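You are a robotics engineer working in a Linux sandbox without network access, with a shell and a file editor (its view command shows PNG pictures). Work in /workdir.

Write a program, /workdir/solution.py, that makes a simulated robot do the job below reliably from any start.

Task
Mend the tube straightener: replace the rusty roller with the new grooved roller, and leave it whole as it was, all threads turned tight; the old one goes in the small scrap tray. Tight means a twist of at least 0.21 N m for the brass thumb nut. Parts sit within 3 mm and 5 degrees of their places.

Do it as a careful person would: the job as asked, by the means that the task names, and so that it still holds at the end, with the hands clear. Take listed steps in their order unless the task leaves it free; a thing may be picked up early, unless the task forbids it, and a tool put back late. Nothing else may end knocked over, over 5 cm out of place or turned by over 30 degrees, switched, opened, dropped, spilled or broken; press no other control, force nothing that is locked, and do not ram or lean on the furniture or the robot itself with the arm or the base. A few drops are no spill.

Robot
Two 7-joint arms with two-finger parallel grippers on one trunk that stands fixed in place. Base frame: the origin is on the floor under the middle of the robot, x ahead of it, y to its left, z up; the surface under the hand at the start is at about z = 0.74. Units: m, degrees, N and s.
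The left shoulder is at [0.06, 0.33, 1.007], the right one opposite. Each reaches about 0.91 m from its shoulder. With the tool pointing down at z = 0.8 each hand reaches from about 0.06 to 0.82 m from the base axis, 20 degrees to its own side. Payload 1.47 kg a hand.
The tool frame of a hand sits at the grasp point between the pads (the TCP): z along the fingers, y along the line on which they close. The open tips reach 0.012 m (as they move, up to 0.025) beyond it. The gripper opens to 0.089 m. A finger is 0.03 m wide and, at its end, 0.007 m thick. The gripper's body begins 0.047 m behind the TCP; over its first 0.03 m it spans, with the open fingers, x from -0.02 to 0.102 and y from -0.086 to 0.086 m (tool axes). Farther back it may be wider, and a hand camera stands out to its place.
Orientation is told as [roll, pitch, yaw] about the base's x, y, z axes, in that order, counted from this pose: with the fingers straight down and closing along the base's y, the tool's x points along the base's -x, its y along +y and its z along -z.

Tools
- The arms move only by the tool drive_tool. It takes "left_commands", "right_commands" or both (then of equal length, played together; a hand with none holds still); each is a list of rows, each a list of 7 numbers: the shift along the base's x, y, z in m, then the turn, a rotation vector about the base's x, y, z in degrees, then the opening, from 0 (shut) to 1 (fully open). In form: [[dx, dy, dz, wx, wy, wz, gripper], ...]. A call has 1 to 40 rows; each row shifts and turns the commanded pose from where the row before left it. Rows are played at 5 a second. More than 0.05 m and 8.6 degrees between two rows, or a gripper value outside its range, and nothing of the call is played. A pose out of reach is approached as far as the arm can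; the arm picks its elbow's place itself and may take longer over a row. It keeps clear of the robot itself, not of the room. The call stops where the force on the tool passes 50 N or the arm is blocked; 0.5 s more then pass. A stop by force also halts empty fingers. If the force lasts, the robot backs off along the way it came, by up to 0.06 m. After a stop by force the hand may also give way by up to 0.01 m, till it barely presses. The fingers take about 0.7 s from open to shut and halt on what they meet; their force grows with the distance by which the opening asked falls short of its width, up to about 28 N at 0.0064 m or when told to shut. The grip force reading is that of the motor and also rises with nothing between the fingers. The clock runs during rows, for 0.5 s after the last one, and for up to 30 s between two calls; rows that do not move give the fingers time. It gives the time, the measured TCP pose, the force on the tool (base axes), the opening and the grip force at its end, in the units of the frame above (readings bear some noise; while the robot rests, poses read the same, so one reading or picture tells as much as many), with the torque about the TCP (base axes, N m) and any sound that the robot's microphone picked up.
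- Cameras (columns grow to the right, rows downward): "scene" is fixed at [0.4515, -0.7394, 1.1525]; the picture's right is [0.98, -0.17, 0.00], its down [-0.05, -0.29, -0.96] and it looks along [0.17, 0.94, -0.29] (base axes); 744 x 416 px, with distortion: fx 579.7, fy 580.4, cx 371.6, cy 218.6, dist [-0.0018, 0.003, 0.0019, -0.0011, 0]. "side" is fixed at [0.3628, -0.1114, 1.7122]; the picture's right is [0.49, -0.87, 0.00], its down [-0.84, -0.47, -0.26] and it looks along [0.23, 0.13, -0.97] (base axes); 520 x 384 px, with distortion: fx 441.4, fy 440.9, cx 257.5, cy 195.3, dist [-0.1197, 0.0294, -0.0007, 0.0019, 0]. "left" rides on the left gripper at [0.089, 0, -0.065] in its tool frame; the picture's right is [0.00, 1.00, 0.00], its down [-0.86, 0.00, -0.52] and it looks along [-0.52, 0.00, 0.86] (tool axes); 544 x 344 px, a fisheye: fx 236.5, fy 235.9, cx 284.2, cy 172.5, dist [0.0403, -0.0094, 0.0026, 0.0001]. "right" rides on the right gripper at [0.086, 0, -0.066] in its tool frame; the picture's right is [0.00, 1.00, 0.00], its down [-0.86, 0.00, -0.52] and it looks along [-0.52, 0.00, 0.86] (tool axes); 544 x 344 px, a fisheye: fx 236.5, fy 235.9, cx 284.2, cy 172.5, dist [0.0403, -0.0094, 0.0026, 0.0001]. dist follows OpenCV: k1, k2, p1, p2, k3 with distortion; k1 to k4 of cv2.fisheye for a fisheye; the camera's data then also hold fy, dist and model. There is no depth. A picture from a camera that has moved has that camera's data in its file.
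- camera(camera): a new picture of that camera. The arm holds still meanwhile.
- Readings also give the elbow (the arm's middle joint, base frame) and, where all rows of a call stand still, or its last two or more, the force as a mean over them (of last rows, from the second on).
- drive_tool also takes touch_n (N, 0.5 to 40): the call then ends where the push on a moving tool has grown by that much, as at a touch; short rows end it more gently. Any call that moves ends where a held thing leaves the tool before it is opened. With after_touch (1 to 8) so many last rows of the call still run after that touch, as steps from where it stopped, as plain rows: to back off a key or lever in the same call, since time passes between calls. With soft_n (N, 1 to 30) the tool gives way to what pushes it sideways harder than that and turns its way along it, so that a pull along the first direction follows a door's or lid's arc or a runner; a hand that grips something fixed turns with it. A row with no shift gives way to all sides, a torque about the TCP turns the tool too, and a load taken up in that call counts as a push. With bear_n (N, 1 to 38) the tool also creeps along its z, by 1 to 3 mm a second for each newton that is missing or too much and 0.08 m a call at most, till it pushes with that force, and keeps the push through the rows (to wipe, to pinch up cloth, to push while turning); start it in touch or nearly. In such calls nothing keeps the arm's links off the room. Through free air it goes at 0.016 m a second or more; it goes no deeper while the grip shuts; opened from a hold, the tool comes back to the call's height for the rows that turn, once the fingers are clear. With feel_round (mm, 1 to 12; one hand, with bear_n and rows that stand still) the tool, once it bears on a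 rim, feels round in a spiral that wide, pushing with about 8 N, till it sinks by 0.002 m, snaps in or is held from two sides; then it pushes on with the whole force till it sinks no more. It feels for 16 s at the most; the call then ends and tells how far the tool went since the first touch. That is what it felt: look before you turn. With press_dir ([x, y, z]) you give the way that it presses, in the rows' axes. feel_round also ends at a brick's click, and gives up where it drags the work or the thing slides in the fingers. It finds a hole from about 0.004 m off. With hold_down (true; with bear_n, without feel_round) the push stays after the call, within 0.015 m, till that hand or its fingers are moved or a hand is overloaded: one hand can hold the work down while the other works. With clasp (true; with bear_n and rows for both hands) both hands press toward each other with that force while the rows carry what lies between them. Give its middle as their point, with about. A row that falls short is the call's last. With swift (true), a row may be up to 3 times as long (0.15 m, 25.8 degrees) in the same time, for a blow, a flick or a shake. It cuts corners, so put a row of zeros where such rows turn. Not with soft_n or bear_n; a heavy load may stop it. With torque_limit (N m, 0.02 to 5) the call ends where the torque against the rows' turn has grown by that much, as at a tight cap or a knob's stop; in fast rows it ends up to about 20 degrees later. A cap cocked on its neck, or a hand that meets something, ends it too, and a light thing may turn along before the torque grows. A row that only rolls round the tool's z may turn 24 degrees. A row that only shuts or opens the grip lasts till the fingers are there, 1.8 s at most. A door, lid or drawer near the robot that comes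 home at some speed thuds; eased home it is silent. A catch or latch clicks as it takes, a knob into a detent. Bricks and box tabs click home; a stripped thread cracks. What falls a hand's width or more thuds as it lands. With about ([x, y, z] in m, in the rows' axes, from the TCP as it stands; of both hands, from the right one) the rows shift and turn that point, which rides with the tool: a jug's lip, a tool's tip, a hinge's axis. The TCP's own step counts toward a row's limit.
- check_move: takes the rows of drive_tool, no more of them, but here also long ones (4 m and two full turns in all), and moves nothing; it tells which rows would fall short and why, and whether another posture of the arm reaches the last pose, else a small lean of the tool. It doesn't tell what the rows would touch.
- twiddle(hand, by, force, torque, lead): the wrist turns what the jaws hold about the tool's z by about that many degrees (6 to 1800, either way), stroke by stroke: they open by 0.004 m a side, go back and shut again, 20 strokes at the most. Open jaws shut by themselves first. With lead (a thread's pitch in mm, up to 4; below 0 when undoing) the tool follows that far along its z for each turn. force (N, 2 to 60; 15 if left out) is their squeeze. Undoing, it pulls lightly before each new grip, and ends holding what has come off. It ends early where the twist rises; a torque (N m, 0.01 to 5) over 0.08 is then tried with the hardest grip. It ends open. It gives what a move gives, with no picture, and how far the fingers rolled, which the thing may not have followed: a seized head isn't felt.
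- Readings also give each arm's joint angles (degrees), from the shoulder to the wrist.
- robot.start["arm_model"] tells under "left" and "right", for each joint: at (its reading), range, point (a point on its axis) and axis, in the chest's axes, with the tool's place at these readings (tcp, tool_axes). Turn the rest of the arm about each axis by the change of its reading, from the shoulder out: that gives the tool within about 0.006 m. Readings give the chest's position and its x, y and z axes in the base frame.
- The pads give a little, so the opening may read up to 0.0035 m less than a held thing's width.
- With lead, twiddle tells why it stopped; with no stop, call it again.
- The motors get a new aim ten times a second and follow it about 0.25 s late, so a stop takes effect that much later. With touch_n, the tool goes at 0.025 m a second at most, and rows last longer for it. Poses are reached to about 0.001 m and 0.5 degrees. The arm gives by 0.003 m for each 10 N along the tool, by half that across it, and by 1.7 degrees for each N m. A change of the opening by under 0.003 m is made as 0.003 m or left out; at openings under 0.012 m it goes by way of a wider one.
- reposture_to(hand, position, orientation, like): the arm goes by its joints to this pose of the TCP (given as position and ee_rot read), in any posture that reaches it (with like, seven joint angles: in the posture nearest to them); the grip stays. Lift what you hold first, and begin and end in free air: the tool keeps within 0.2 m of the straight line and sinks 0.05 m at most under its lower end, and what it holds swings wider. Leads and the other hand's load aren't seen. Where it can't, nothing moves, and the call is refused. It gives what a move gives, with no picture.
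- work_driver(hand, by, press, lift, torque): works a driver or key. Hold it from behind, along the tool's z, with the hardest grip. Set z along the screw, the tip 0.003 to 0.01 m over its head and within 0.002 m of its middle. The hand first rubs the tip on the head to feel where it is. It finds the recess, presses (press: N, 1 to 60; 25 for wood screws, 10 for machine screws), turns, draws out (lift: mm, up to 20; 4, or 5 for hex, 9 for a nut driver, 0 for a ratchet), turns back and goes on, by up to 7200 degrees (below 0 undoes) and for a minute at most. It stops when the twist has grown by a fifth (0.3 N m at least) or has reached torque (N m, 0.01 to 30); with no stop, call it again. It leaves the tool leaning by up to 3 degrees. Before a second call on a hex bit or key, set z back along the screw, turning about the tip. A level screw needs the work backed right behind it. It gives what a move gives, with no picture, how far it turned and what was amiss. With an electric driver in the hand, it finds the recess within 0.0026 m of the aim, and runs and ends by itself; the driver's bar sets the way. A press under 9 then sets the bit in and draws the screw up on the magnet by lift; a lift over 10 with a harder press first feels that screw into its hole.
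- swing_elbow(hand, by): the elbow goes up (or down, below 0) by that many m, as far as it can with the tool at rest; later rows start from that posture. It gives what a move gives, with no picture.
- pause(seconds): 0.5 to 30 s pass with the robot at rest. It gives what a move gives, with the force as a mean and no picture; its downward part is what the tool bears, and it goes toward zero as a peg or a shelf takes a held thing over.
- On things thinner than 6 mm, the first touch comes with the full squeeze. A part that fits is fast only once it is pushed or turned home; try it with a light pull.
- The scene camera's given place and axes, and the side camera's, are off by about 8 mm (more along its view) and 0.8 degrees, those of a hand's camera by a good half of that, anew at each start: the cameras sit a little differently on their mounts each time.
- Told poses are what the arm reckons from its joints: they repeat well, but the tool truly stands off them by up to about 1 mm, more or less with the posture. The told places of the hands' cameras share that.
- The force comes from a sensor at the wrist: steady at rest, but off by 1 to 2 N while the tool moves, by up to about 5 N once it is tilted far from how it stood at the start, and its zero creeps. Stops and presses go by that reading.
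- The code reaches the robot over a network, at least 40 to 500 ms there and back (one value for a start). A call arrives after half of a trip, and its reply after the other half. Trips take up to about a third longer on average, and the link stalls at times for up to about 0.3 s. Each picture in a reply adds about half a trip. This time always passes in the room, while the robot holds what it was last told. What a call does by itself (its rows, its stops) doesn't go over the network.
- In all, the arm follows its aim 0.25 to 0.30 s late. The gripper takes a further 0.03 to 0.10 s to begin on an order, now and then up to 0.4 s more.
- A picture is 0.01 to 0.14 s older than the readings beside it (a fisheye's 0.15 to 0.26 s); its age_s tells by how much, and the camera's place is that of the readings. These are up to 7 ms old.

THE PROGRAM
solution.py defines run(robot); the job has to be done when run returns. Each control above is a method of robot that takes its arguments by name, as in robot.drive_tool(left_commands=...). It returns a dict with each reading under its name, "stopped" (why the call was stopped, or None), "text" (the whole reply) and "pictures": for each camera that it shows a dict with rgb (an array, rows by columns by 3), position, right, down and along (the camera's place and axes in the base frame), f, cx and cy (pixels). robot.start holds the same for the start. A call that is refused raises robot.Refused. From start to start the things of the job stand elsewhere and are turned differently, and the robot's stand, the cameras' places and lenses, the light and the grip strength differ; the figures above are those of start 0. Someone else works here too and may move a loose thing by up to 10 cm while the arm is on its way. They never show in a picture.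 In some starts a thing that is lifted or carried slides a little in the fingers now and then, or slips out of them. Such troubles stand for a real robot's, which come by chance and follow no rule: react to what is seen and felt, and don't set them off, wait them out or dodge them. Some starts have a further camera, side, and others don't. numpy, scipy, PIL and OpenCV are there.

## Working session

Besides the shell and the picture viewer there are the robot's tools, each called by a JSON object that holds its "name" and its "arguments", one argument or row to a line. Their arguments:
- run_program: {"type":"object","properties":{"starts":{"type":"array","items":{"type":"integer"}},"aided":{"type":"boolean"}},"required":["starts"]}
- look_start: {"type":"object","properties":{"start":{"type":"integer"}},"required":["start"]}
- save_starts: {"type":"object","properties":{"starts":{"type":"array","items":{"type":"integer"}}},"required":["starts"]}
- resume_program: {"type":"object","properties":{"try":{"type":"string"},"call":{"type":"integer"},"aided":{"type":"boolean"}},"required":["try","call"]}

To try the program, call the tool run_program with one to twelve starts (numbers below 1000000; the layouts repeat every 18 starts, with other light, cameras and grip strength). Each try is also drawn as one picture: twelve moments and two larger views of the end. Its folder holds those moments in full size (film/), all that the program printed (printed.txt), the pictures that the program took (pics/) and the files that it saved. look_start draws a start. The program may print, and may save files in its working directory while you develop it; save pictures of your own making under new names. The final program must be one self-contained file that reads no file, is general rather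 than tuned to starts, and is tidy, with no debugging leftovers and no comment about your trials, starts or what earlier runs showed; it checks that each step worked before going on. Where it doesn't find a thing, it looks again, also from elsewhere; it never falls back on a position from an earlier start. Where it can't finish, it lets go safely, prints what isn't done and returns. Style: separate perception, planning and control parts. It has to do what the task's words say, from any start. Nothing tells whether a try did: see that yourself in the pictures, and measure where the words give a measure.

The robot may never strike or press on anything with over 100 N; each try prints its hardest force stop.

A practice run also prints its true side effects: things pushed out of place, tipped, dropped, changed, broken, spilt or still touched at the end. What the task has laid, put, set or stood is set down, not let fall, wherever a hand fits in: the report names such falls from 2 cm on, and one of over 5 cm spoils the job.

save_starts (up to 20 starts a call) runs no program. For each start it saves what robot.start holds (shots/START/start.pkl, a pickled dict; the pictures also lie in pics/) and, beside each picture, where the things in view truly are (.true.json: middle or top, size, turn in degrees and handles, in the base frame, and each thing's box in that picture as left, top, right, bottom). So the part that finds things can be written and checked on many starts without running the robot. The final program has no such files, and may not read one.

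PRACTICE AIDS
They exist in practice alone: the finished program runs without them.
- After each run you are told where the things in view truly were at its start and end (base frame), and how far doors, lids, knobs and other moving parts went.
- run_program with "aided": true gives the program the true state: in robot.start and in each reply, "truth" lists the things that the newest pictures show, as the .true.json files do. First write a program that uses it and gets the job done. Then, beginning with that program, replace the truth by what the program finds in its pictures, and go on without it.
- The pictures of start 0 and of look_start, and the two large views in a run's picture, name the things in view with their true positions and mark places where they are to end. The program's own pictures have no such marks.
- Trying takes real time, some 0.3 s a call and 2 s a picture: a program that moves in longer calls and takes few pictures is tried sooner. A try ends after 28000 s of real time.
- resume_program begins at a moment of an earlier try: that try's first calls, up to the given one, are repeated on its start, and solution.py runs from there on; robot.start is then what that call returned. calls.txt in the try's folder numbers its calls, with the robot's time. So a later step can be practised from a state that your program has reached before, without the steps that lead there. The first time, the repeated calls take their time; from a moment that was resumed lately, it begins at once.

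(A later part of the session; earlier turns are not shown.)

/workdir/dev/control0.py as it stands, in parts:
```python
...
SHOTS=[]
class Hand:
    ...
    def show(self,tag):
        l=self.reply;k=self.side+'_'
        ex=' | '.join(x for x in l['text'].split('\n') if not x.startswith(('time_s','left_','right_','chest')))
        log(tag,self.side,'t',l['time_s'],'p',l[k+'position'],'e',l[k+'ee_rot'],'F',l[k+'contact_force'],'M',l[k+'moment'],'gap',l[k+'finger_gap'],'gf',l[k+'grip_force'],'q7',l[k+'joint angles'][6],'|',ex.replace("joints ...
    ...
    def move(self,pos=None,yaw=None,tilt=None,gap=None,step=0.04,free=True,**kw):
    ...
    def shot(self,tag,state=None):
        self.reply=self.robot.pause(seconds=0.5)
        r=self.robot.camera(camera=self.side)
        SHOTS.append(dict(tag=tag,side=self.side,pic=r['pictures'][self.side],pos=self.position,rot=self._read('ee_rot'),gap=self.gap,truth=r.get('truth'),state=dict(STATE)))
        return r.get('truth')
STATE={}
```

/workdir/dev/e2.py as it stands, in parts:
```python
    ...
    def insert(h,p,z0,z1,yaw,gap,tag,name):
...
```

{"name": "run_program", "arguments": {
  "starts": [5],
  "aided": true
}}

```text
start 5: the program ran to its end; ended at 703 s after 387 calls; force stops 13, the hardest at 73 N; side effects: none; picture: runs/010_start5/film.png
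truly, at the start (base frame, m): grooved roller middle [0.613, 0.098, 0.783], turned -90.0 degrees; grooved roller middle [0.59, -0.162, 0.752], turned -157.0 degrees; grooved roller middle [0.614, -0.046, 0.783], turned -90.0 degrees; grooved roller middle [0.662, 0.062, 0.783], turned -90.0 degrees; grooved roller middle [0.663, -0.01, 0.783], turned -90.0 degrees; long tie bar middle [0.613, 0.026, 0.801], turned -90.0 degrees; short tie bar middle [0.662, 0.026, 0.801], turned -90.0 degrees; brass thumb nut middle [0.613, 0.098, 0.813], turned -90.0 degrees; brass thumb nut middle [0.614, -0.046, 0.813], turned -90.0 degrees; brass thumb nut middle [0.662, 0.062, 0.813], turned -90.0 degrees; brass thumb nut middle [0.663, -0.01, 0.813], turned -90.0 degrees; rusty roller middle [0.613, 0.026, 0.783], turned -90.0 degrees; strt scrap top [0.692, 0.3, 0.744], turned -57.0 degrees; small scrap tray middle [0.692, 0.3, 0.758], turned -57.0 degrees
truly, at the end (base frame, m): grooved roller middle [0.614, 0.098, 0.783], turned -105.0 degrees; grooved roller middle [0.474, 0.018, 0.752], turned 120.0 degrees; grooved roller middle [0.614, -0.046, 0.783], turned -135.0 degrees; grooved roller middle [0.663, 0.062, 0.783], turned -128.0 degrees; grooved roller middle [0.662, -0.009, 0.783], turned -79.0 degrees; long tie bar middle [0.613, 0.026, 0.801], turned -90.0 degrees; short tie bar middle [0.662, 0.026, 0.801], turned -90.0 degrees; brass thumb nut middle [0.613, 0.098, 0.821], turned -110.0 degrees; brass thumb nut middle [0.614, -0.046, 0.82], turned 91.0 degrees; brass thumb nut middle [0.662, 0.062, 0.813], turned -83.0 degrees; brass thumb nut middle [0.663, -0.01, 0.813], turned -96.0 degrees; rusty roller middle [0.614, 0.026, 0.783], turned -89.0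 degrees; strt scrap top [0.691, 0.283, 0.744], turned -55.0 degrees; small scrap tray middle [0.691, 0.283, 0.758], turned -55.0 degrees; leaflet middle [0.932, -0.081, 0.873], turned -83.0 degrees
```

```bash
cd /workdir; grep -v '^cal' runs/010_start5/log.txt | cut -c1-250 | sed 's/ e \[[^]]*\]//; s/stopped in row/stop/; s/the force on the tool changed.*//; s/ q7 [-0-9.]* | [a-z]* : \[[^]]*\]//' | head -90
```

```text
break right t 58.7 p [0.613, -0.0456, 0.8332] F [-0.3, 0.4, 0.5] M [0.27, 0.0, -0.07] gap 0.0301 gf 28.0
break right t 59.8 p [0.6129, -0.0456, 0.8332] F [-0.7, 1.0, 0.6] M [-0.27, 0.11, -0.04] gap 0.0301 gf 27.7
break right t 60.9 p [0.6129, -0.0457, 0.8332] F [1.2, 0.4, 0.1] M [0.07, -0.01, 0.07] gap 0.0301 gf 28.3
break right t 62.0 p [0.6129, -0.0457, 0.8332] F [-0.5, -0.7, 0.2] M [0.2, -0.05, -0.05] gap 0.0301 gf 27.6
stroke right t 64.5 p [0.6145, -0.0459, 0.8337] F [2.8, -1.4, 0.9] M [0.0, -0.1, -0.03] gap 0.0301 gf 27.6
stroke right t 90.6 p [0.6141, -0.0462, 0.8358] F [3.0, -0.6, 0.9] M [0.0, -0.08, -0.02] gap 0.0301 gf 27.8
stroke right t 118.1 p [0.6146, -0.0462, 0.8379] F [3.1, -0.8, 1.3] M [0.01, -0.11, -0.03] gap 0.0301 gf 28.1
stroke right t 144.8 p [0.6139, -0.0458, 0.8391] F [3.1, -0.2, -0.4] M [-0.02, 0.04, -0.02] gap 0.0301 gf 27.7
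pull 10 right t 155.1 p [0.6139, -0.0458, 0.8401] F [4.1, 0.7, -1.7] M [-0.11, -0.11, -0.01] gap 0.0301 gf 28.0
nut up right t 159.4 p [0.613, -0.0455, 0.869] F [-0.2, 0.3, -0.1] M [-0.03, -0.04, 0.01] gap 0.0 gf 16.2 | stop 6 (right hand): the held thing left the tool; the commanded pose is now 
nut low right t 166.2 p [0.5138, -0.1344, 0.7756] F [0.2, 0.1, 0.4] M [0.0, 0.02, 0.0] gap 0.0 gf 15.5
nut touch right t 170.7 p [0.5136, -0.1347, 0.7644] F [-0.1, 0.4, 0.4] M [-0.02, -0.01, 0.01] gap 0.0 gf 15.9 | stop 9 (right hand): 
break left t 190.7 p [0.6137, 0.098, 0.8332] F [0.0, 0.2, 0.3] M [-0.16, -0.1, -0.07] gap 0.0301 gf 27.9
break left t 191.8 p [0.6137, 0.098, 0.8332] F [-0.1, -2.3, -0.1] M [0.01, -0.07, -0.03] gap 0.0301 gf 27.7
break left t 192.9 p [0.6137, 0.0981, 0.8332] F [-0.6, -2.0, 0.2] M [0.05, -0.1, -0.06] gap 0.0301 gf 27.9
break left t 193.9 p [0.6137, 0.0981, 0.8331] F [-0.7, -1.2, 0.2] M [0.1, -0.05, -0.02] gap 0.0301 gf 28.0
stroke left t 196.4 p [0.6146, 0.0983, 0.8339] F [3.0, -1.7, 0.2] M [-0.1, -0.14, -0.03] gap 0.0301 gf 27.5
stroke left t 224.5 p [0.6151, 0.0985, 0.8367] F [3.7, 0.1, 1.7] M [-0.04, -0.18, -0.02] gap 0.0301 gf 27.9
stroke left t 251.9 p [0.6145, 0.0984, 0.8379] F [2.5, 1.0, 0.8] M [-0.04, -0.03, -0.03] gap 0.0295 gf 27.7
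stroke left t 278.8 p [0.6146, 0.0986, 0.8401] F [3.4, 1.3, 1.8] M [-0.02, 0.0, -0.03] gap 0.0295 gf 28.0
pull 10 left t 289.1 p [0.615, 0.0984, 0.8407] F [6.6, -1.3, -1.5] M [-0.05, -0.16, 0.0] gap 0.0295 gf 27.4
nut up left t 293.2 p [0.6134, 0.0979, 0.8699] F [-0.3, -0.1, 0.2] M [-0.01, -0.04, 0.0] gap 0.0 gf 21.3 | stop 6 (left hand): the held thing left the tool; the commanded pose is now th
nut low left t 300.8 p [0.5132, 0.1854, 0.7758] F [0.0, 0.5, 0.5] M [-0.09, -0.02, 0.0] gap 0.0 gf 21.0
nut touch left t 305.1 p [0.5127, 0.1857, 0.7648] F [0.0, 0.2, 0.5] M [-0.04, -0.02, -0.01] gap 0.0 gf 21.1 | stop 8 (left hand): 
bar grip left t 317.8 p [0.6137, 0.0262, 0.8222] F [-0.2, 0.4, 0.5] M [-0.03, -0.05, -0.01] gap 0.0239 gf 27.7
bar up left t 321.4 p [0.6141, 0.0274, 0.8399] F [0.2, 0.6, 2.0] M [-0.11, 0.02, 0.0] gap 0.0 gf 22.7 | stops so far: 1, the hardest at 50 N | stop 5 (left hand): the force on the tool pa
bar low left t 326.9 p [0.5131, 0.0266, 0.7734] F [-0.1, 0.0, 0.4] M [-0.02, -0.02, 0.0] gap 0.0 gf 22.8 | stops so far: 1, the hardest at 50 N
bar touch left t 330.9 p [0.5131, 0.0267, 0.7651] F [-0.2, 0.6, 0.7] M [-0.1, -0.03, 0.0] gap 0.0 gf 22.8 | stops so far: 1, the hardest at 50 N | stop 7 (left hand): the force on the too
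rusty grip left t 346.5 p [0.6148, 0.0212, 0.8309] F [-0.6, -1.1, 3.2] M [-0.03, -0.08, -0.02] gap 0.0295 gf 2.0 | stops so far: 2, the hardest at 52 N | stop 1 (left hand): the force o
rusty up left t 349.3 p [0.6151, 0.0234, 0.8332] F [-0.2, 0.0, 0.2] M [-0.01, -0.05, 0.0] gap 0.0 gf 22.4 | stops so far: 2, the hardest at 52 N | stop 1 (left hand): the held thing left 
rusty low left t 358.9 p [0.6918, 0.2992, 0.776] F [-0.1, 0.2, 0.2] M [-0.04, -0.02, 0.0] gap 0.0 gf 22.3 | stops so far: 3, the hardest at 62 N
rusty touch left t 363.2 p [0.6927, 0.2995, 0.7687] F [-0.3, 0.1, 0.6] M [-0.03, -0.07, -0.01] gap 0.0 gf 21.9 | stops so far: 3, the hardest at 62 N | stop 7 (left hand): the force on th
new grip right t 386.9 p [0.5897, -0.1613, 0.7653] F [0.6, 0.2, 0.3] M [-0.01, 0.11, 0.0] gap 0.0459 gf 27.5 | stops so far: 3, the hardest at 62 N
new up right t 391.9 p [0.5902, -0.1615, 0.8703] F [0.0, 0.0, -3.2] M [0.02, 0.0, 0.0] gap 0.0459 gf 28.1 | stops so far: 3, the hardest at 62 N
inhand [-1.00e-04  2.00e-04 -1.37e-02]
new down right t 405.8 p [0.6134, 0.0266, 0.8312] F [0.1, 0.6, -2.0] M [-0.05, -0.02, 0.01] gap 0.0459 gf 27.8 | stops so far: 3, the hardest at 62 N | stop 6 (right hand): the force on t
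new feel right t 423.4 p [0.6135, 0.0235, 0.8302] F [1.1, 1.2, 5.2] M [-0.16, -0.02, 0.03] gap 0.0459 gf 27.9 | the right tool went since the first touch: [0.0002, -0.0036, -0.0008] | stops so fa
new down right t 424.9 p [0.6123, 0.0238, 0.8305] F [-0.7, 0.1, -1.4] M [-0.02, -0.05, 0.02] gap 0.0459 gf 28.0 | stops so far: 3, the hardest at 62 N | stop 3 (right hand): the force 
new feel right t 442.4 p [0.6122, 0.0278, 0.8293] F [1.6, 2.3, 3.8] M [0.2, -0.09, -0.01] gap 0.0459 gf 27.3 | the right tool went since the first touch: [-0.0007, 0.0036, -0.001] | stops so far:
new down right t 443.9 p [0.6115, 0.0271, 0.8294] F [-0.3, 0.7, -1.2] M [0.06, -0.01, 0.0] gap 0.0459 gf 28.0 | stops so far: 3, the hardest at 62 N | stop 3 (right hand): the force on 
new feel right t 453.6 p [0.6168, 0.0188, 0.8295] F [1.9, 2.1, 5.2] M [0.03, -0.06, -0.01] gap 0.0459 gf 27.8 | the right tool went since the first touch: [0.005, -0.0075, 0.0001] | stops so far: 
new down right t 455.3 p [0.6164, 0.0179, 0.8294] F [-0.2, 0.9, -1.9] M [-0.05, -0.02, 0.01] gap 0.0459 gf 28.1 | stops so far: 3, the hardest at 62 N | stop 4 (right hand): the force on
SHORT right t 462.9 p [0.6135, 0.0236, 0.8928] F [-0.1, 0.6, 0.0] M [-0.07, -0.03, 0.01] gap 0.0583 gf 0.0 q7 -119.5 | right hand out of reach, approached as far as the arm can: row 1 (row 1: joint 1 at its end (1 is at the should
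bar2 grip left t 482.4 p [0.6204, 0.025, 0.8211] F [-3.2, 0.4, 5.8] M [0.03, -0.14, 0.0] gap 0.0468 gf 27.4 | stops so far: 5, the hardest at 64 N
bar2 up left t 486.1 p [0.6136, 0.0277, 0.8678] F [-0.4, 0.1, -2.9] M [-0.01, -0.07, 0.0] gap 0.0459 gf 25.1 | stops so far: 5, the hardest at 64 N
inhand [ 0.001   0.0003 -0.0475]
bar down left t 499.4 p [0.6136, 0.026, 0.8222] F [-0.8, 0.6, -1.6] M [-0.08, -0.09, 0.01] gap 0.0459 gf 25.2 | stops so far: 5, the hardest at 64 N | stop 16 (left hand): the force on th
nut2 grip right t 527.0 p [0.6144, -0.045, 0.7918] F [-15.0, -11.9, 38.7] M [-0.32, 0.42, 0.04] gap 0.0459 gf 27.7 | stops so far: 5, the hardest at 64 N
nut2 up right t 531.3 p [0.6139, -0.0452, 0.798] F [3.3, 2.3, -4.2] M [0.01, -0.1, 0.0] gap 0.0459 gf 27.7 | stops so far: 6, the hardest at 64 N | stop 8 (right hand): the force on th
inhand [ 0.0002 -0.0004  0.0217]
nut down right t 542.9 p [0.6139, -0.0455, 0.7981] F [3.2, 2.1, -4.2] M [-0.09, -0.11, 0.01] gap 0.0459 gf 27.7 | stops so far: 9, the hardest at 64 N | stop 4 (right hand): the force 
tw right t 577.8 p [0.6169, -0.0436, 0.8313] F [-0.7, -0.2, 1.5] M [-0.03, -0.04, 0.01] gap 0.0887 gf 0.2 q7 -56.5 | stops so far: 9, the hardest at 64 N | stopped: 
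nut2 grip left t 602.4 p [0.6146, 0.098, 0.7922] F [-13.8, 12.1, 40.8] M [0.17, 0.6, -0.07] gap 0.0459 gf 28.1 | stops so far: 9, the hardest at 64 N
nut2 up left t 606.5 p [0.6141, 0.0981, 0.7979] F [5.8, -3.0, -6.0] M [-0.09, -0.08, 0.02] gap 0.0459 gf 26.7 | stops so far: 10, the hardest at 73 N | stop 8 (left hand): the force on th
inhand [-0.0012 -0.0003  0.0232]
nut down left t 618.2 p [0.6142, 0.0983, 0.7962] F [4.4, -2.1, -4.5] M [-0.14, -0.13, 0.02] gap 0.0459 gf 27.4 | stops so far: 13, the hardest at 73 N | stop 3 (left hand): the force on t
tw left t 655.2 p [0.6165, 0.1198, 0.7821] F [-0.9, 0.9, 0.6] M [-0.07, -0.08, 0.0] gap 0.0887 gf 0.0 q7 -45.3 | stops so far: 13, the hardest at 73 N | stopped: 
other right t 673.1 p [0.6625, -0.0101, 0.8336] F [0.1, 0.5, 0.1] M [-0.11, -0.09, 0.14] gap 0.0301 gf 27.4 | stops so far: 13, the hardest at 73 N
other right t 674.2 p [0.6625, -0.0101, 0.8336] F [-1.0, -0.1, 0.8] M [-0.09, 0.0, 0.14] gap 0.0301 gf 27.7 | stops so far: 13, the hardest at 73 N
other right t 675.3 p [0.6625, -0.0101, 0.8336] F [0.7, 0.3, 0.1] M [0.03, -0.07, 0.11] gap 0.0301 gf 28.1 | stops so far: 13, the hardest at 73 N
other right t 676.5 p [0.6625, -0.0101, 0.8336] F [1.0, 0.6, 0.1] M [0.0, -0.08, 0.11] gap 0.0301 gf 27.7 | stops so far: 13, the hardest at 73 N
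other right t 677.6 p [0.6624, -0.0101, 0.8336] F [-0.3, 0.2, 0.3] M [-0.05, 0.08, 0.23] gap 0.0301 gf 27.9 | stops so far: 13, the hardest at 73 N
other right t 678.6 p [0.6624, -0.0101, 0.8336] F [-2.6, 0.1, 1.5] M [-0.11, -0.17, 0.23] gap 0.0301 gf 28.3 | stops so far: 13, the hardest at 73 N
other left t 694.4 p [0.6629, 0.0625, 0.8338] F [5.3, -2.1, -0.2] M [-0.07, -0.15, 0.11] gap 0.0295 gf 28.2 | stops so far: 13, the hardest at 73 N
other left t 695.6 p [0.6629, 0.0625, 0.8338] F [5.4, -0.8, -0.2] M [-0.05, -0.07, 0.16] gap 0.0295 gf 27.9 | stops so far: 13, the hardest at 73 N
other left t 696.8 p [0.6629, 0.0626, 0.8337] F [2.6, 0.2, -0.1] M [-0.01, -0.1, 0.24] gap 0.0295 gf 28.2 | stops so far: 13, the hardest at 73 N
other left t 697.9 p [0.663, 0.0625, 0.8337] F [2.4, 0.3, -0.3] M [-0.02, -0.16, 0.25] gap 0.0291 gf 28.6 | stops so far: 13, the hardest at 73 N
other left t 698.9 p [0.6631, 0.0628, 0.8336] F [5.0, -0.5, 0.0] M [-0.05, -0.16, 0.26] gap 0.0291 gf 27.8 | stops so far: 13, the hardest at 73 N
other left t 700.0 p [0.6632, 0.0627, 0.8336] F [2.2, 0.6, -0.3] M [-0.04, -0.22, 0.27] gap 0.0291 gf 27.7 | stops so far: 13, the hardest at 73 N
```

```bash
cd /workdir; ls . dev runs
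cat > dev/e3.py <<'E'
def run(robot):
    try: job(robot)
    finally: pickle.dump(SHOTS,open('shots.pkl','wb'))
def job(robot):
    T=robot.start['truth']
    get=lambda T,n:[np.array(t['centre']) for t in T if t['name']==n]
    C=get(T,'rusty roller')[0][:2]
    H={s:Hand(robot,s) for s in ('left','right')}
    STATE.update(nuts=[1,1],bar=1,roller='rusty')
    H['right'].move([0.33,-0.40,1.03])
    for h in H.values():
        h.move([C[0]-0.02,C[1]+0.12*h.sign,0.95],yaw=0); h.show('survey'); h.shot('survey')
        for tau,dx,dy,z in ((15,0.03,0,0.87),(90,0.02,-0.03,0.88),(165,0.0,0,0.87)):
            h.move([C[0]+dx,C[1]+dy*h.sign,z],yaw=tau*h.sign); h.show('cal'); h.shot('calib')
        if h.side=='left': h.move([*h.aim[:2],0.95],yaw=90); h.move([0.33,0.40,1.03],yaw=0)
E
cat dev/control0.py dev/e3.py > solution.py
```

```text
.:
dev
pics
runs
shots
solution.py
start0
tools_truth.py
view

dev:
control0.py
e1.py
e2.py
explib.py
mont.py

runs:
002_start0
003_start0
004_start0
005_start0
006_start0
007_start0
008_start0
009_start0
010_start5
```

{"name": "run_program", "arguments": {
  "starts": [16,6,28,31],
  "aided": true
}}

```text
start 16: the program ran to its end; ended at 39 s after 27 calls; force stops 0; side effects: none; picture: runs/011_start16/film.png
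truly, at the start (base frame, m): grooved roller middle [0.613, 0.048, 0.783], turned -90.0 degrees; grooved roller middle [0.767, 0.023, 0.752], turned -133.0 degrees; grooved roller middle [0.613, -0.096, 0.783], turned -90.0 degrees; grooved roller middle [0.662, 0.012, 0.783], turned -90.0 degrees; grooved roller middle [0.662, -0.06, 0.783], turned -90.0 degrees; long tie bar middle [0.613, -0.024, 0.801], turned -90.0 degrees; short tie bar middle [0.662, -0.024, 0.801], turned -90.0 degrees; brass thumb nut middle [0.613, 0.048, 0.813], turned -90.0 degrees; brass thumb nut middle [0.613, -0.096, 0.813], turned -90.0 degrees; brass thumb nut middle [0.662, 0.012, 0.813], turned -90.0 degrees; brass thumb nut middle [0.662, -0.06, 0.813], turned -90.0 degrees; rusty roller middle [0.613, -0.024, 0.783], turned -90.0 degrees; strt scrap top [0.63, 0.226, 0.744], turned -93.0 degrees; small scrap tray middle [0.63, 0.226, 0.758], turned -93.0 degrees
truly, at the end (base frame, m): grooved roller middle [0.613, 0.048, 0.783], turned -90.0 degrees; grooved roller middle [0.767, 0.023, 0.752], turned -133.0 degrees; grooved roller middle [0.613, -0.096, 0.783], turned -90.0 degrees; grooved roller middle [0.662, 0.012, 0.783], turned -90.0 degrees; grooved roller middle [0.662, -0.06, 0.783], turned -90.0 degrees; long tie bar middle [0.613, -0.024, 0.801], turned -90.0 degrees; short tie bar middle [0.662, -0.024, 0.801], turned -90.0 degrees; brass thumb nut middle [0.613, 0.048, 0.813], turned -90.0 degrees; brass thumb nut middle [0.613, -0.096, 0.813], turned -90.0 degrees; brass thumb nut middle [0.662, 0.012, 0.813], turned -90.0 degrees; brass thumb nut middle [0.662, -0.06, 0.813], turned -90.0 degrees; rusty roller middle [0.613, -0.024, 0.783], turned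 -90.0 degrees; strt scrap top [0.63, 0.226, 0.744], turned -93.0 degrees; small scrap tray middle [0.63, 0.226, 0.758], turned -93.0 degrees; leaflet middle [0.956, -0.022, 0.873], turned -82.0 degrees

start 6: the program ran to its end; ended at 53 s after 28 calls; force stops 0; side effects: none; picture: runs/011_start6/film.png
truly, at the start (base frame, m): grooved roller middle [0.563, -0.102, 0.783], turned -90.0 degrees; grooved roller middle [0.675, -0.418, 0.752], turned -73.0 degrees; grooved roller middle [0.563, -0.246, 0.783], turned -90.0 degrees; grooved roller middle [0.612, -0.138, 0.783], turned -90.0 degrees; grooved roller middle [0.612, -0.21, 0.783], turned -90.0 degrees; long tie bar middle [0.563, -0.174, 0.801], turned -90.0 degrees; short tie bar middle [0.612, -0.174, 0.801], turned -90.0 degrees; brass thumb nut middle [0.563, -0.102, 0.813], turned -90.0 degrees; brass thumb nut middle [0.563, -0.246, 0.813], turned -90.0 degrees; brass thumb nut middle [0.612, -0.138, 0.813], turned -90.0 degrees; brass thumb nut middle [0.612, -0.21, 0.813], turned -90.0 degrees; rusty roller middle [0.563, -0.174, 0.783], turned -90.0 degrees; strt scrap top [0.563, 0.094, 0.744], turned -80.0 degrees; small scrap tray middle [0.563, 0.094, 0.758], turned -80.0 degrees
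truly, at the end (base frame, m): grooved roller middle [0.563, -0.102, 0.783], turned -90.0 degrees; grooved roller middle [0.675, -0.418, 0.752], turned -73.0 degrees; grooved roller middle [0.563, -0.246, 0.783], turned -90.0 degrees; grooved roller middle [0.612, -0.138, 0.783], turned -90.0 degrees; grooved roller middle [0.612, -0.21, 0.783], turned -90.0 degrees; long tie bar middle [0.563, -0.174, 0.801], turned -90.0 degrees; short tie bar middle [0.612, -0.174, 0.801], turned -90.0 degrees; brass thumb nut middle [0.563, -0.102, 0.813], turned -90.0 degrees; brass thumb nut middle [0.563, -0.246, 0.813], turned -90.0 degrees; brass thumb nut middle [0.612, -0.138, 0.813], turned -90.0 degrees; brass thumb nut middle [0.612, -0.21, 0.813], turned -90.0 degrees; rusty roller middle [0.563, -0.174, 0.783], turned -90.0 degrees; strt scrap top [0.563, 0.094, 0.744], turned -80.0 degrees; leaflet middle [0.831, -0.111, 0.873], turned -93.0 degrees; small scrap tray middle [0.563, 0.094, 0.758], turned -80.0 degrees

start 28: the program ran to its end; ended at 39 s after 27 calls; force stops 0; side effects: none; picture: runs/011_start28/film.png
truly, at the start (base frame, m): grooved roller middle [0.563, -0.002, 0.783], turned -90.0 degrees; grooved roller middle [0.478, -0.064, 0.752], turned -14.0 degrees; grooved roller middle [0.563, -0.146, 0.783], turned -90.0 degrees; grooved roller middle [0.612, -0.038, 0.783], turned -90.0 degrees; grooved roller middle [0.612, -0.11, 0.783], turned -90.0 degrees; long tie bar middle [0.563, -0.074, 0.801], turned -90.0 degrees; short tie bar middle [0.612, -0.074, 0.801], turned -90.0 degrees; brass thumb nut middle [0.563, -0.002, 0.813], turned -90.0 degrees; brass thumb nut middle [0.563, -0.146, 0.813],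 turned -90.0 degrees; brass thumb nut middle [0.612, -0.038, 0.813], turned -90.0 degrees; brass thumb nut middle [0.612, -0.11, 0.813], turned -90.0 degrees; rusty roller middle [0.563, -0.074, 0.783], turned -90.0 degrees; strt scrap top [0.655, 0.209, 0.744], turned -76.0 degrees; small scrap tray middle [0.655, 0.209, 0.758], turned -76.0 degrees
truly, at the end (base frame, m): grooved roller middle [0.563, -0.002, 0.783], turned -90.0 degrees; grooved roller middle [0.478, -0.064, 0.752], turned -14.0 degrees; grooved roller middle [0.563, -0.146, 0.783], turned -90.0 degrees; grooved roller middle [0.612, -0.038, 0.783], turned -90.0 degrees; grooved roller middle [0.612, -0.11, 0.783], turned -90.0 degrees; long tie bar middle [0.563, -0.074, 0.801], turned -90.0 degrees; short tie bar middle [0.612, -0.074, 0.801], turned -90.0 degrees; brass thumb nut middle [0.563, -0.002, 0.813], turned -90.0 degrees; brass thumb nut middle [0.563, -0.146, 0.813], turned -90.0 degrees; brass thumb nut middle [0.612, -0.038, 0.813], turned -90.0 degrees; brass thumb nut middle [0.612, -0.11, 0.813], turned -90.0 degrees; rusty roller middle [0.563, -0.074, 0.783], turned -90.0 degrees; strt scrap top [0.655, 0.209, 0.744], turned -76.0 degrees; leaflet middle [0.854, -0.19, 0.873], turned -92.0 degrees; small scrap tray middle [0.655, 0.209, 0.758], turned -76.0 degrees

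start 31: the program ran to its end; ended at 44 s after 27 calls; force stops 0; side effects: none; picture: runs/011_start31/film.png
truly, at the start (base frame, m): grooved roller middle [0.613, 0.098, 0.783], turned -90.0 degrees; grooved roller middle [0.756, -0.108, 0.752], turned -178.0 degrees; grooved roller middle [0.613, -0.046, 0.783], turned -90.0 degrees; grooved roller middle [0.662, 0.062, 0.783], turned -90.0 degrees; grooved roller middle [0.662, -0.01, 0.783], turned -90.0 degrees; long tie bar middle [0.613, 0.026, 0.801], turned -90.0 degrees; short tie bar middle [0.662, 0.026, 0.801], turned -90.0 degrees; brass thumb nut middle [0.613, 0.098, 0.813], turned -90.0 degrees; brass thumb nut middle [0.613, -0.046, 0.813], turned -90.0 degrees; brass thumb nut middle [0.662, 0.062, 0.813], turned -90.0 degrees; brass thumb nut middle [0.662, -0.01, 0.813], turned -90.0 degrees; rusty roller middle [0.613, 0.026, 0.783], turned -90.0 degrees; strt scrap top [0.559, 0.255, 0.744], turned -81.0 degrees; small scrap tray middle [0.559, 0.255, 0.758], turned -81.0 degrees
truly, at the end (base frame, m): grooved roller middle [0.613, 0.098, 0.783], turned -90.0 degrees; grooved roller middle [0.756, -0.108, 0.752], turned -178.0 degrees; grooved roller middle [0.613, -0.046, 0.783], turned -90.0 degrees; grooved roller middle [0.662, 0.062, 0.783], turned -90.0 degrees; grooved roller middle [0.662, -0.01, 0.783], turned -90.0 degrees; long tie bar middle [0.613, 0.026, 0.801], turned -90.0 degrees; short tie bar middle [0.662, 0.026, 0.801], turned -90.0 degrees; brass thumb nut middle [0.613, 0.098, 0.813], turned -90.0 degrees; brass thumb nut middle [0.613, -0.046, 0.813], turned -90.0 degrees; brass thumb nut middle [0.662, 0.062, 0.813], turned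 -90.0 degrees; brass thumb nut middle [0.662, -0.01, 0.813], turned -90.0 degrees; rusty roller middle [0.613, 0.026, 0.783], turned -90.0 degrees; strt scrap top [0.559, 0.255, 0.744], turned -81.0 degrees; small scrap tray middle [0.559, 0.255, 0.758], turned -81.0 degrees; leaflet middle [0.956, 0.044, 0.873], turned -100.0 degrees
```

```bash
cd /workdir; ls runs; grep -h SHORT runs/01[1-4]*/log.txt | cut -c1-330
```

```text
002_start0
003_start0
004_start0
005_start0
006_start0
007_start0
008_start0
009_start0
010_start5
011_start16
011_start28
011_start31
011_start6
SHORT left t 6.9 p [0.5837, -0.1536, 0.8828] e [-0.1, 0.2, 12.4] F [0.1, 0.1, 0.0] M [-0.01, 0.01, 0.0] gap 0.0888 gf 0.0 q7 -122.5 | left hand out of reach, approached as far as the arm can: row 4 (row 4: the arm is stretched; short by 0.026 m and 3.0 degrees) | left : [50.0, -300.0]
SHORT left t 9.9 p [0.5816, -0.1573, 0.8833] e [-0.1, -0.2, 20.3] F [0.0, 0.2, 0.4] M [-0.04, -0.01, -0.01] gap 0.0888 gf 0.1 q7 -114.6 | left hand out of reach, approached as far as the arm can: row 2 (row 2: the arm is stretched; short by 0.003 m and 4.0 degrees) | left : [60.0, -300.0]
SHORT left t 20.6 p [0.5619, -0.1712, 0.9046] e [0.1, 0.3, 131.1] F [0.0, 0.1, 0.4] M [-0.02, 0.0, 0.0] gap 0.0888 gf 0.0 q7 -4.5 | left hand out of reach, approached as far as the arm can: row 6 (row 6: the arm is stretched; short by 0.008 m and 7.0 degrees) | left : [170.0, -180.0]
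```

```bash
cd /workdir; cat > dev/sheet.py <<'E'
import pickle,sys,cv2,numpy as np
def load(r): return pickle.load(open(f'runs/{r}/shots.pkl','rb'))
def sheet(ims,out='view/a.png',cols=3,sc=1):
    ims=[cv2.resize(i,None,fx=sc,fy=sc,interpolation=cv2.INTER_CUBIC if sc>1 else cv2.INTER_AREA) if sc!=1 else i for i in ims]
    h=max(i.shape[0] for i in ims); w=max(i.shape[1] for i in ims)
    ims=[cv2.copyMakeBorder(i,0,h-i.shape[0],0,w-i.shape[1],0) for i in ims]
    while len(ims)%cols: ims.append(np.zeros_like(ims[0]))
    cv2.imwrite(out,np.vstack([np.hstack(ims[r:r+cols]) for r in range(0,len(ims),cols)])[:,:,::-1])
def tag(im,t):
    im=np.ascontiguousarray(im).copy(); cv2.putText(im,str(t),(4,16),0,0.5,(0,255,0),1); return im
E
python3 -c "
import sys; sys.path.insert(0,'dev')
from sheet import *
ims=[]
for r in ['011_start16','011_start6','011_start28','011_start31']:
    S=load(r); ims+=[tag(S[i]['pic']['rgb'],r) for i in (0,5,7)]
sheet(ims)"
```

```text
(no output)
```

View /workdir/view/a.png

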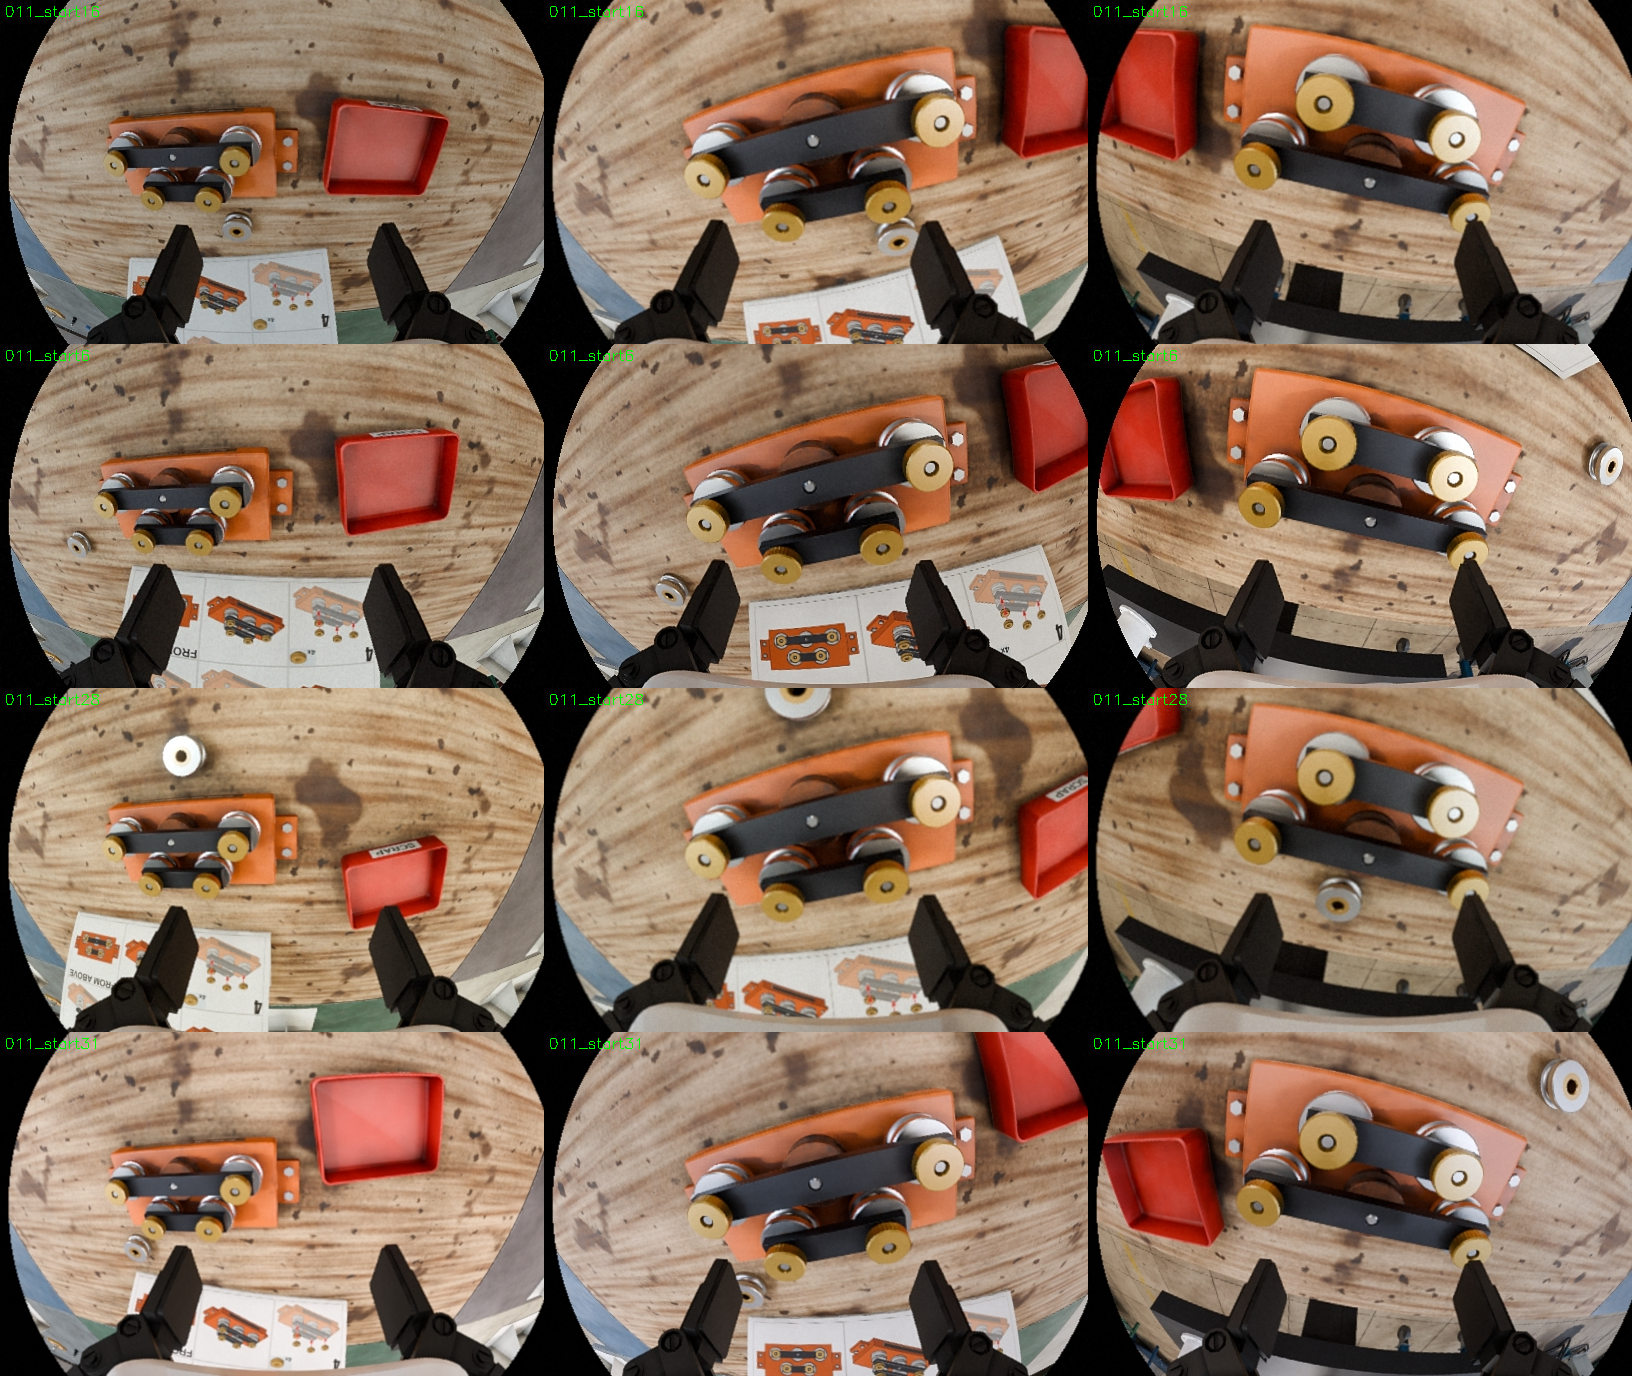

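```bash
cd /workdir; mkdir -p src; cat > src/p1_view.py <<'E'
class View:
    """One picture and its camera; `mount` corrects the told camera pose (shift, turn in its own axes)."""

    def __init__(self, picture, mount=None):
        self.picture = picture
        self.rgb = np.asarray(picture["rgb"], np.uint8)
        self.lab = cv2.cvtColor(self.rgb.astype(np.float32) / 255, cv2.COLOR_RGB2Lab)
        self.told_axes = Rotation.from_matrix(
            np.array([picture["right"], picture["down"], picture["along"]], float)).as_matrix()
        self.set_mount(np.zeros(6) if mount is None else mount)

    def set_mount(self, mount):
        self.origin = np.asarray(self.picture["position"], float) + self.told_axes.T @ mount[:3]
        self.axes = Rotation.from_rotvec(mount[3:]).as_matrix() @ self.told_axes

    def project(self, points):
        """Pixels (column, row) of points in the base frame."""
        pic = self.picture
        k = list(pic.get("dist", [])) + [0.0] * 5
        x, y, z = np.moveaxis((np.asarray(points) - self.origin) @ self.axes.T, -1, 0)
        if pic.get("model") == "fisheye":
            r = np.hypot(x, y) + 1e-12
            angle = np.arctan2(r, z)
            a2 = angle ** 2
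            scale = angle * (1 + a2 * (k[0] + a2 * (k[1] + a2 * (k[2] + a2 * k[3])))) / r
            u, v, seen = x * scale, y * scale, angle < 1.08
        else:
            x, y = x / np.maximum(z, 1e-6), y / np.maximum(z, 1e-6)
            r2 = np.minimum(x * x + y * y, 2.0)
            scale = 1 + r2 * (k[0] + r2 * (k[1] + r2 * k[4]))
            u = x * scale + 2 * k[2] * x * y + k[3] * (r2 + 2 * x * x)
            v = y * scale + 2 * k[3] * x * y + k[2] * (r2 + 2 * y * y)
            seen = r2 < 2.0
        pixels = np.stack([pic["f"] * u + pic["cx"], pic.get("fy", pic["f"]) * v + pic["cy"]], -1)
        return np.where(seen[..., None], pixels, -1000.0)

    def inside(self, pixels, border=2):
        rows, columns = self.rgb.shape[:2]
        return np.all((pixels >= border) & (pixels <= np.array([columns, rows]) - 1 - border), -1)

    def sample(self, pixels):
        """Lab colours at a two-dimensional array of pixel positions."""
        return cv2.remap(self.lab, np.ascontiguousarray(pixels, np.float32), None, cv2.INTER_LINEAR)
E
cat > dev/t1.py <<'E'
import sys; sys.path.insert(0,'dev')
from sheet import *
from scipy.spatial.transform import Rotation
exec(open('src/p1_view.py').read())
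S=load('011_start31')
ims=[]
for i,z in ((0,0.77),(6,0.77),(5,0.806),(0,0.776)):
    v=View(S[i]['pic']); c=np.array([0.613,0.026]) if z!=0.776 else np.array([0.54,0.255])
    res=0.0004
    X,Y=np.meshgrid(np.arange(-0.06,0.12,res),np.arange(-0.17,0.17,res),indexing='ij')
    px=v.project(np.stack([X+c[0],Y+c[1],X*0+z],-1))
    im=cv2.remap(v.rgb,px.astype(np.float32),None,cv2.INTER_CUBIC)
    for k in range(0,im.shape[0],25): im[k,::3]=(0,255,255) if k!=150 else (0,0,255)
    for k in range(0,im.shape[1],25): im[::3,k]=(0,255,255) if k!=425 else (0,0,255)
    ims.append(tag(im,z))
sheet(ims,cols=2)
E
python3 dev/t1.py
```

```text
(no output)
```

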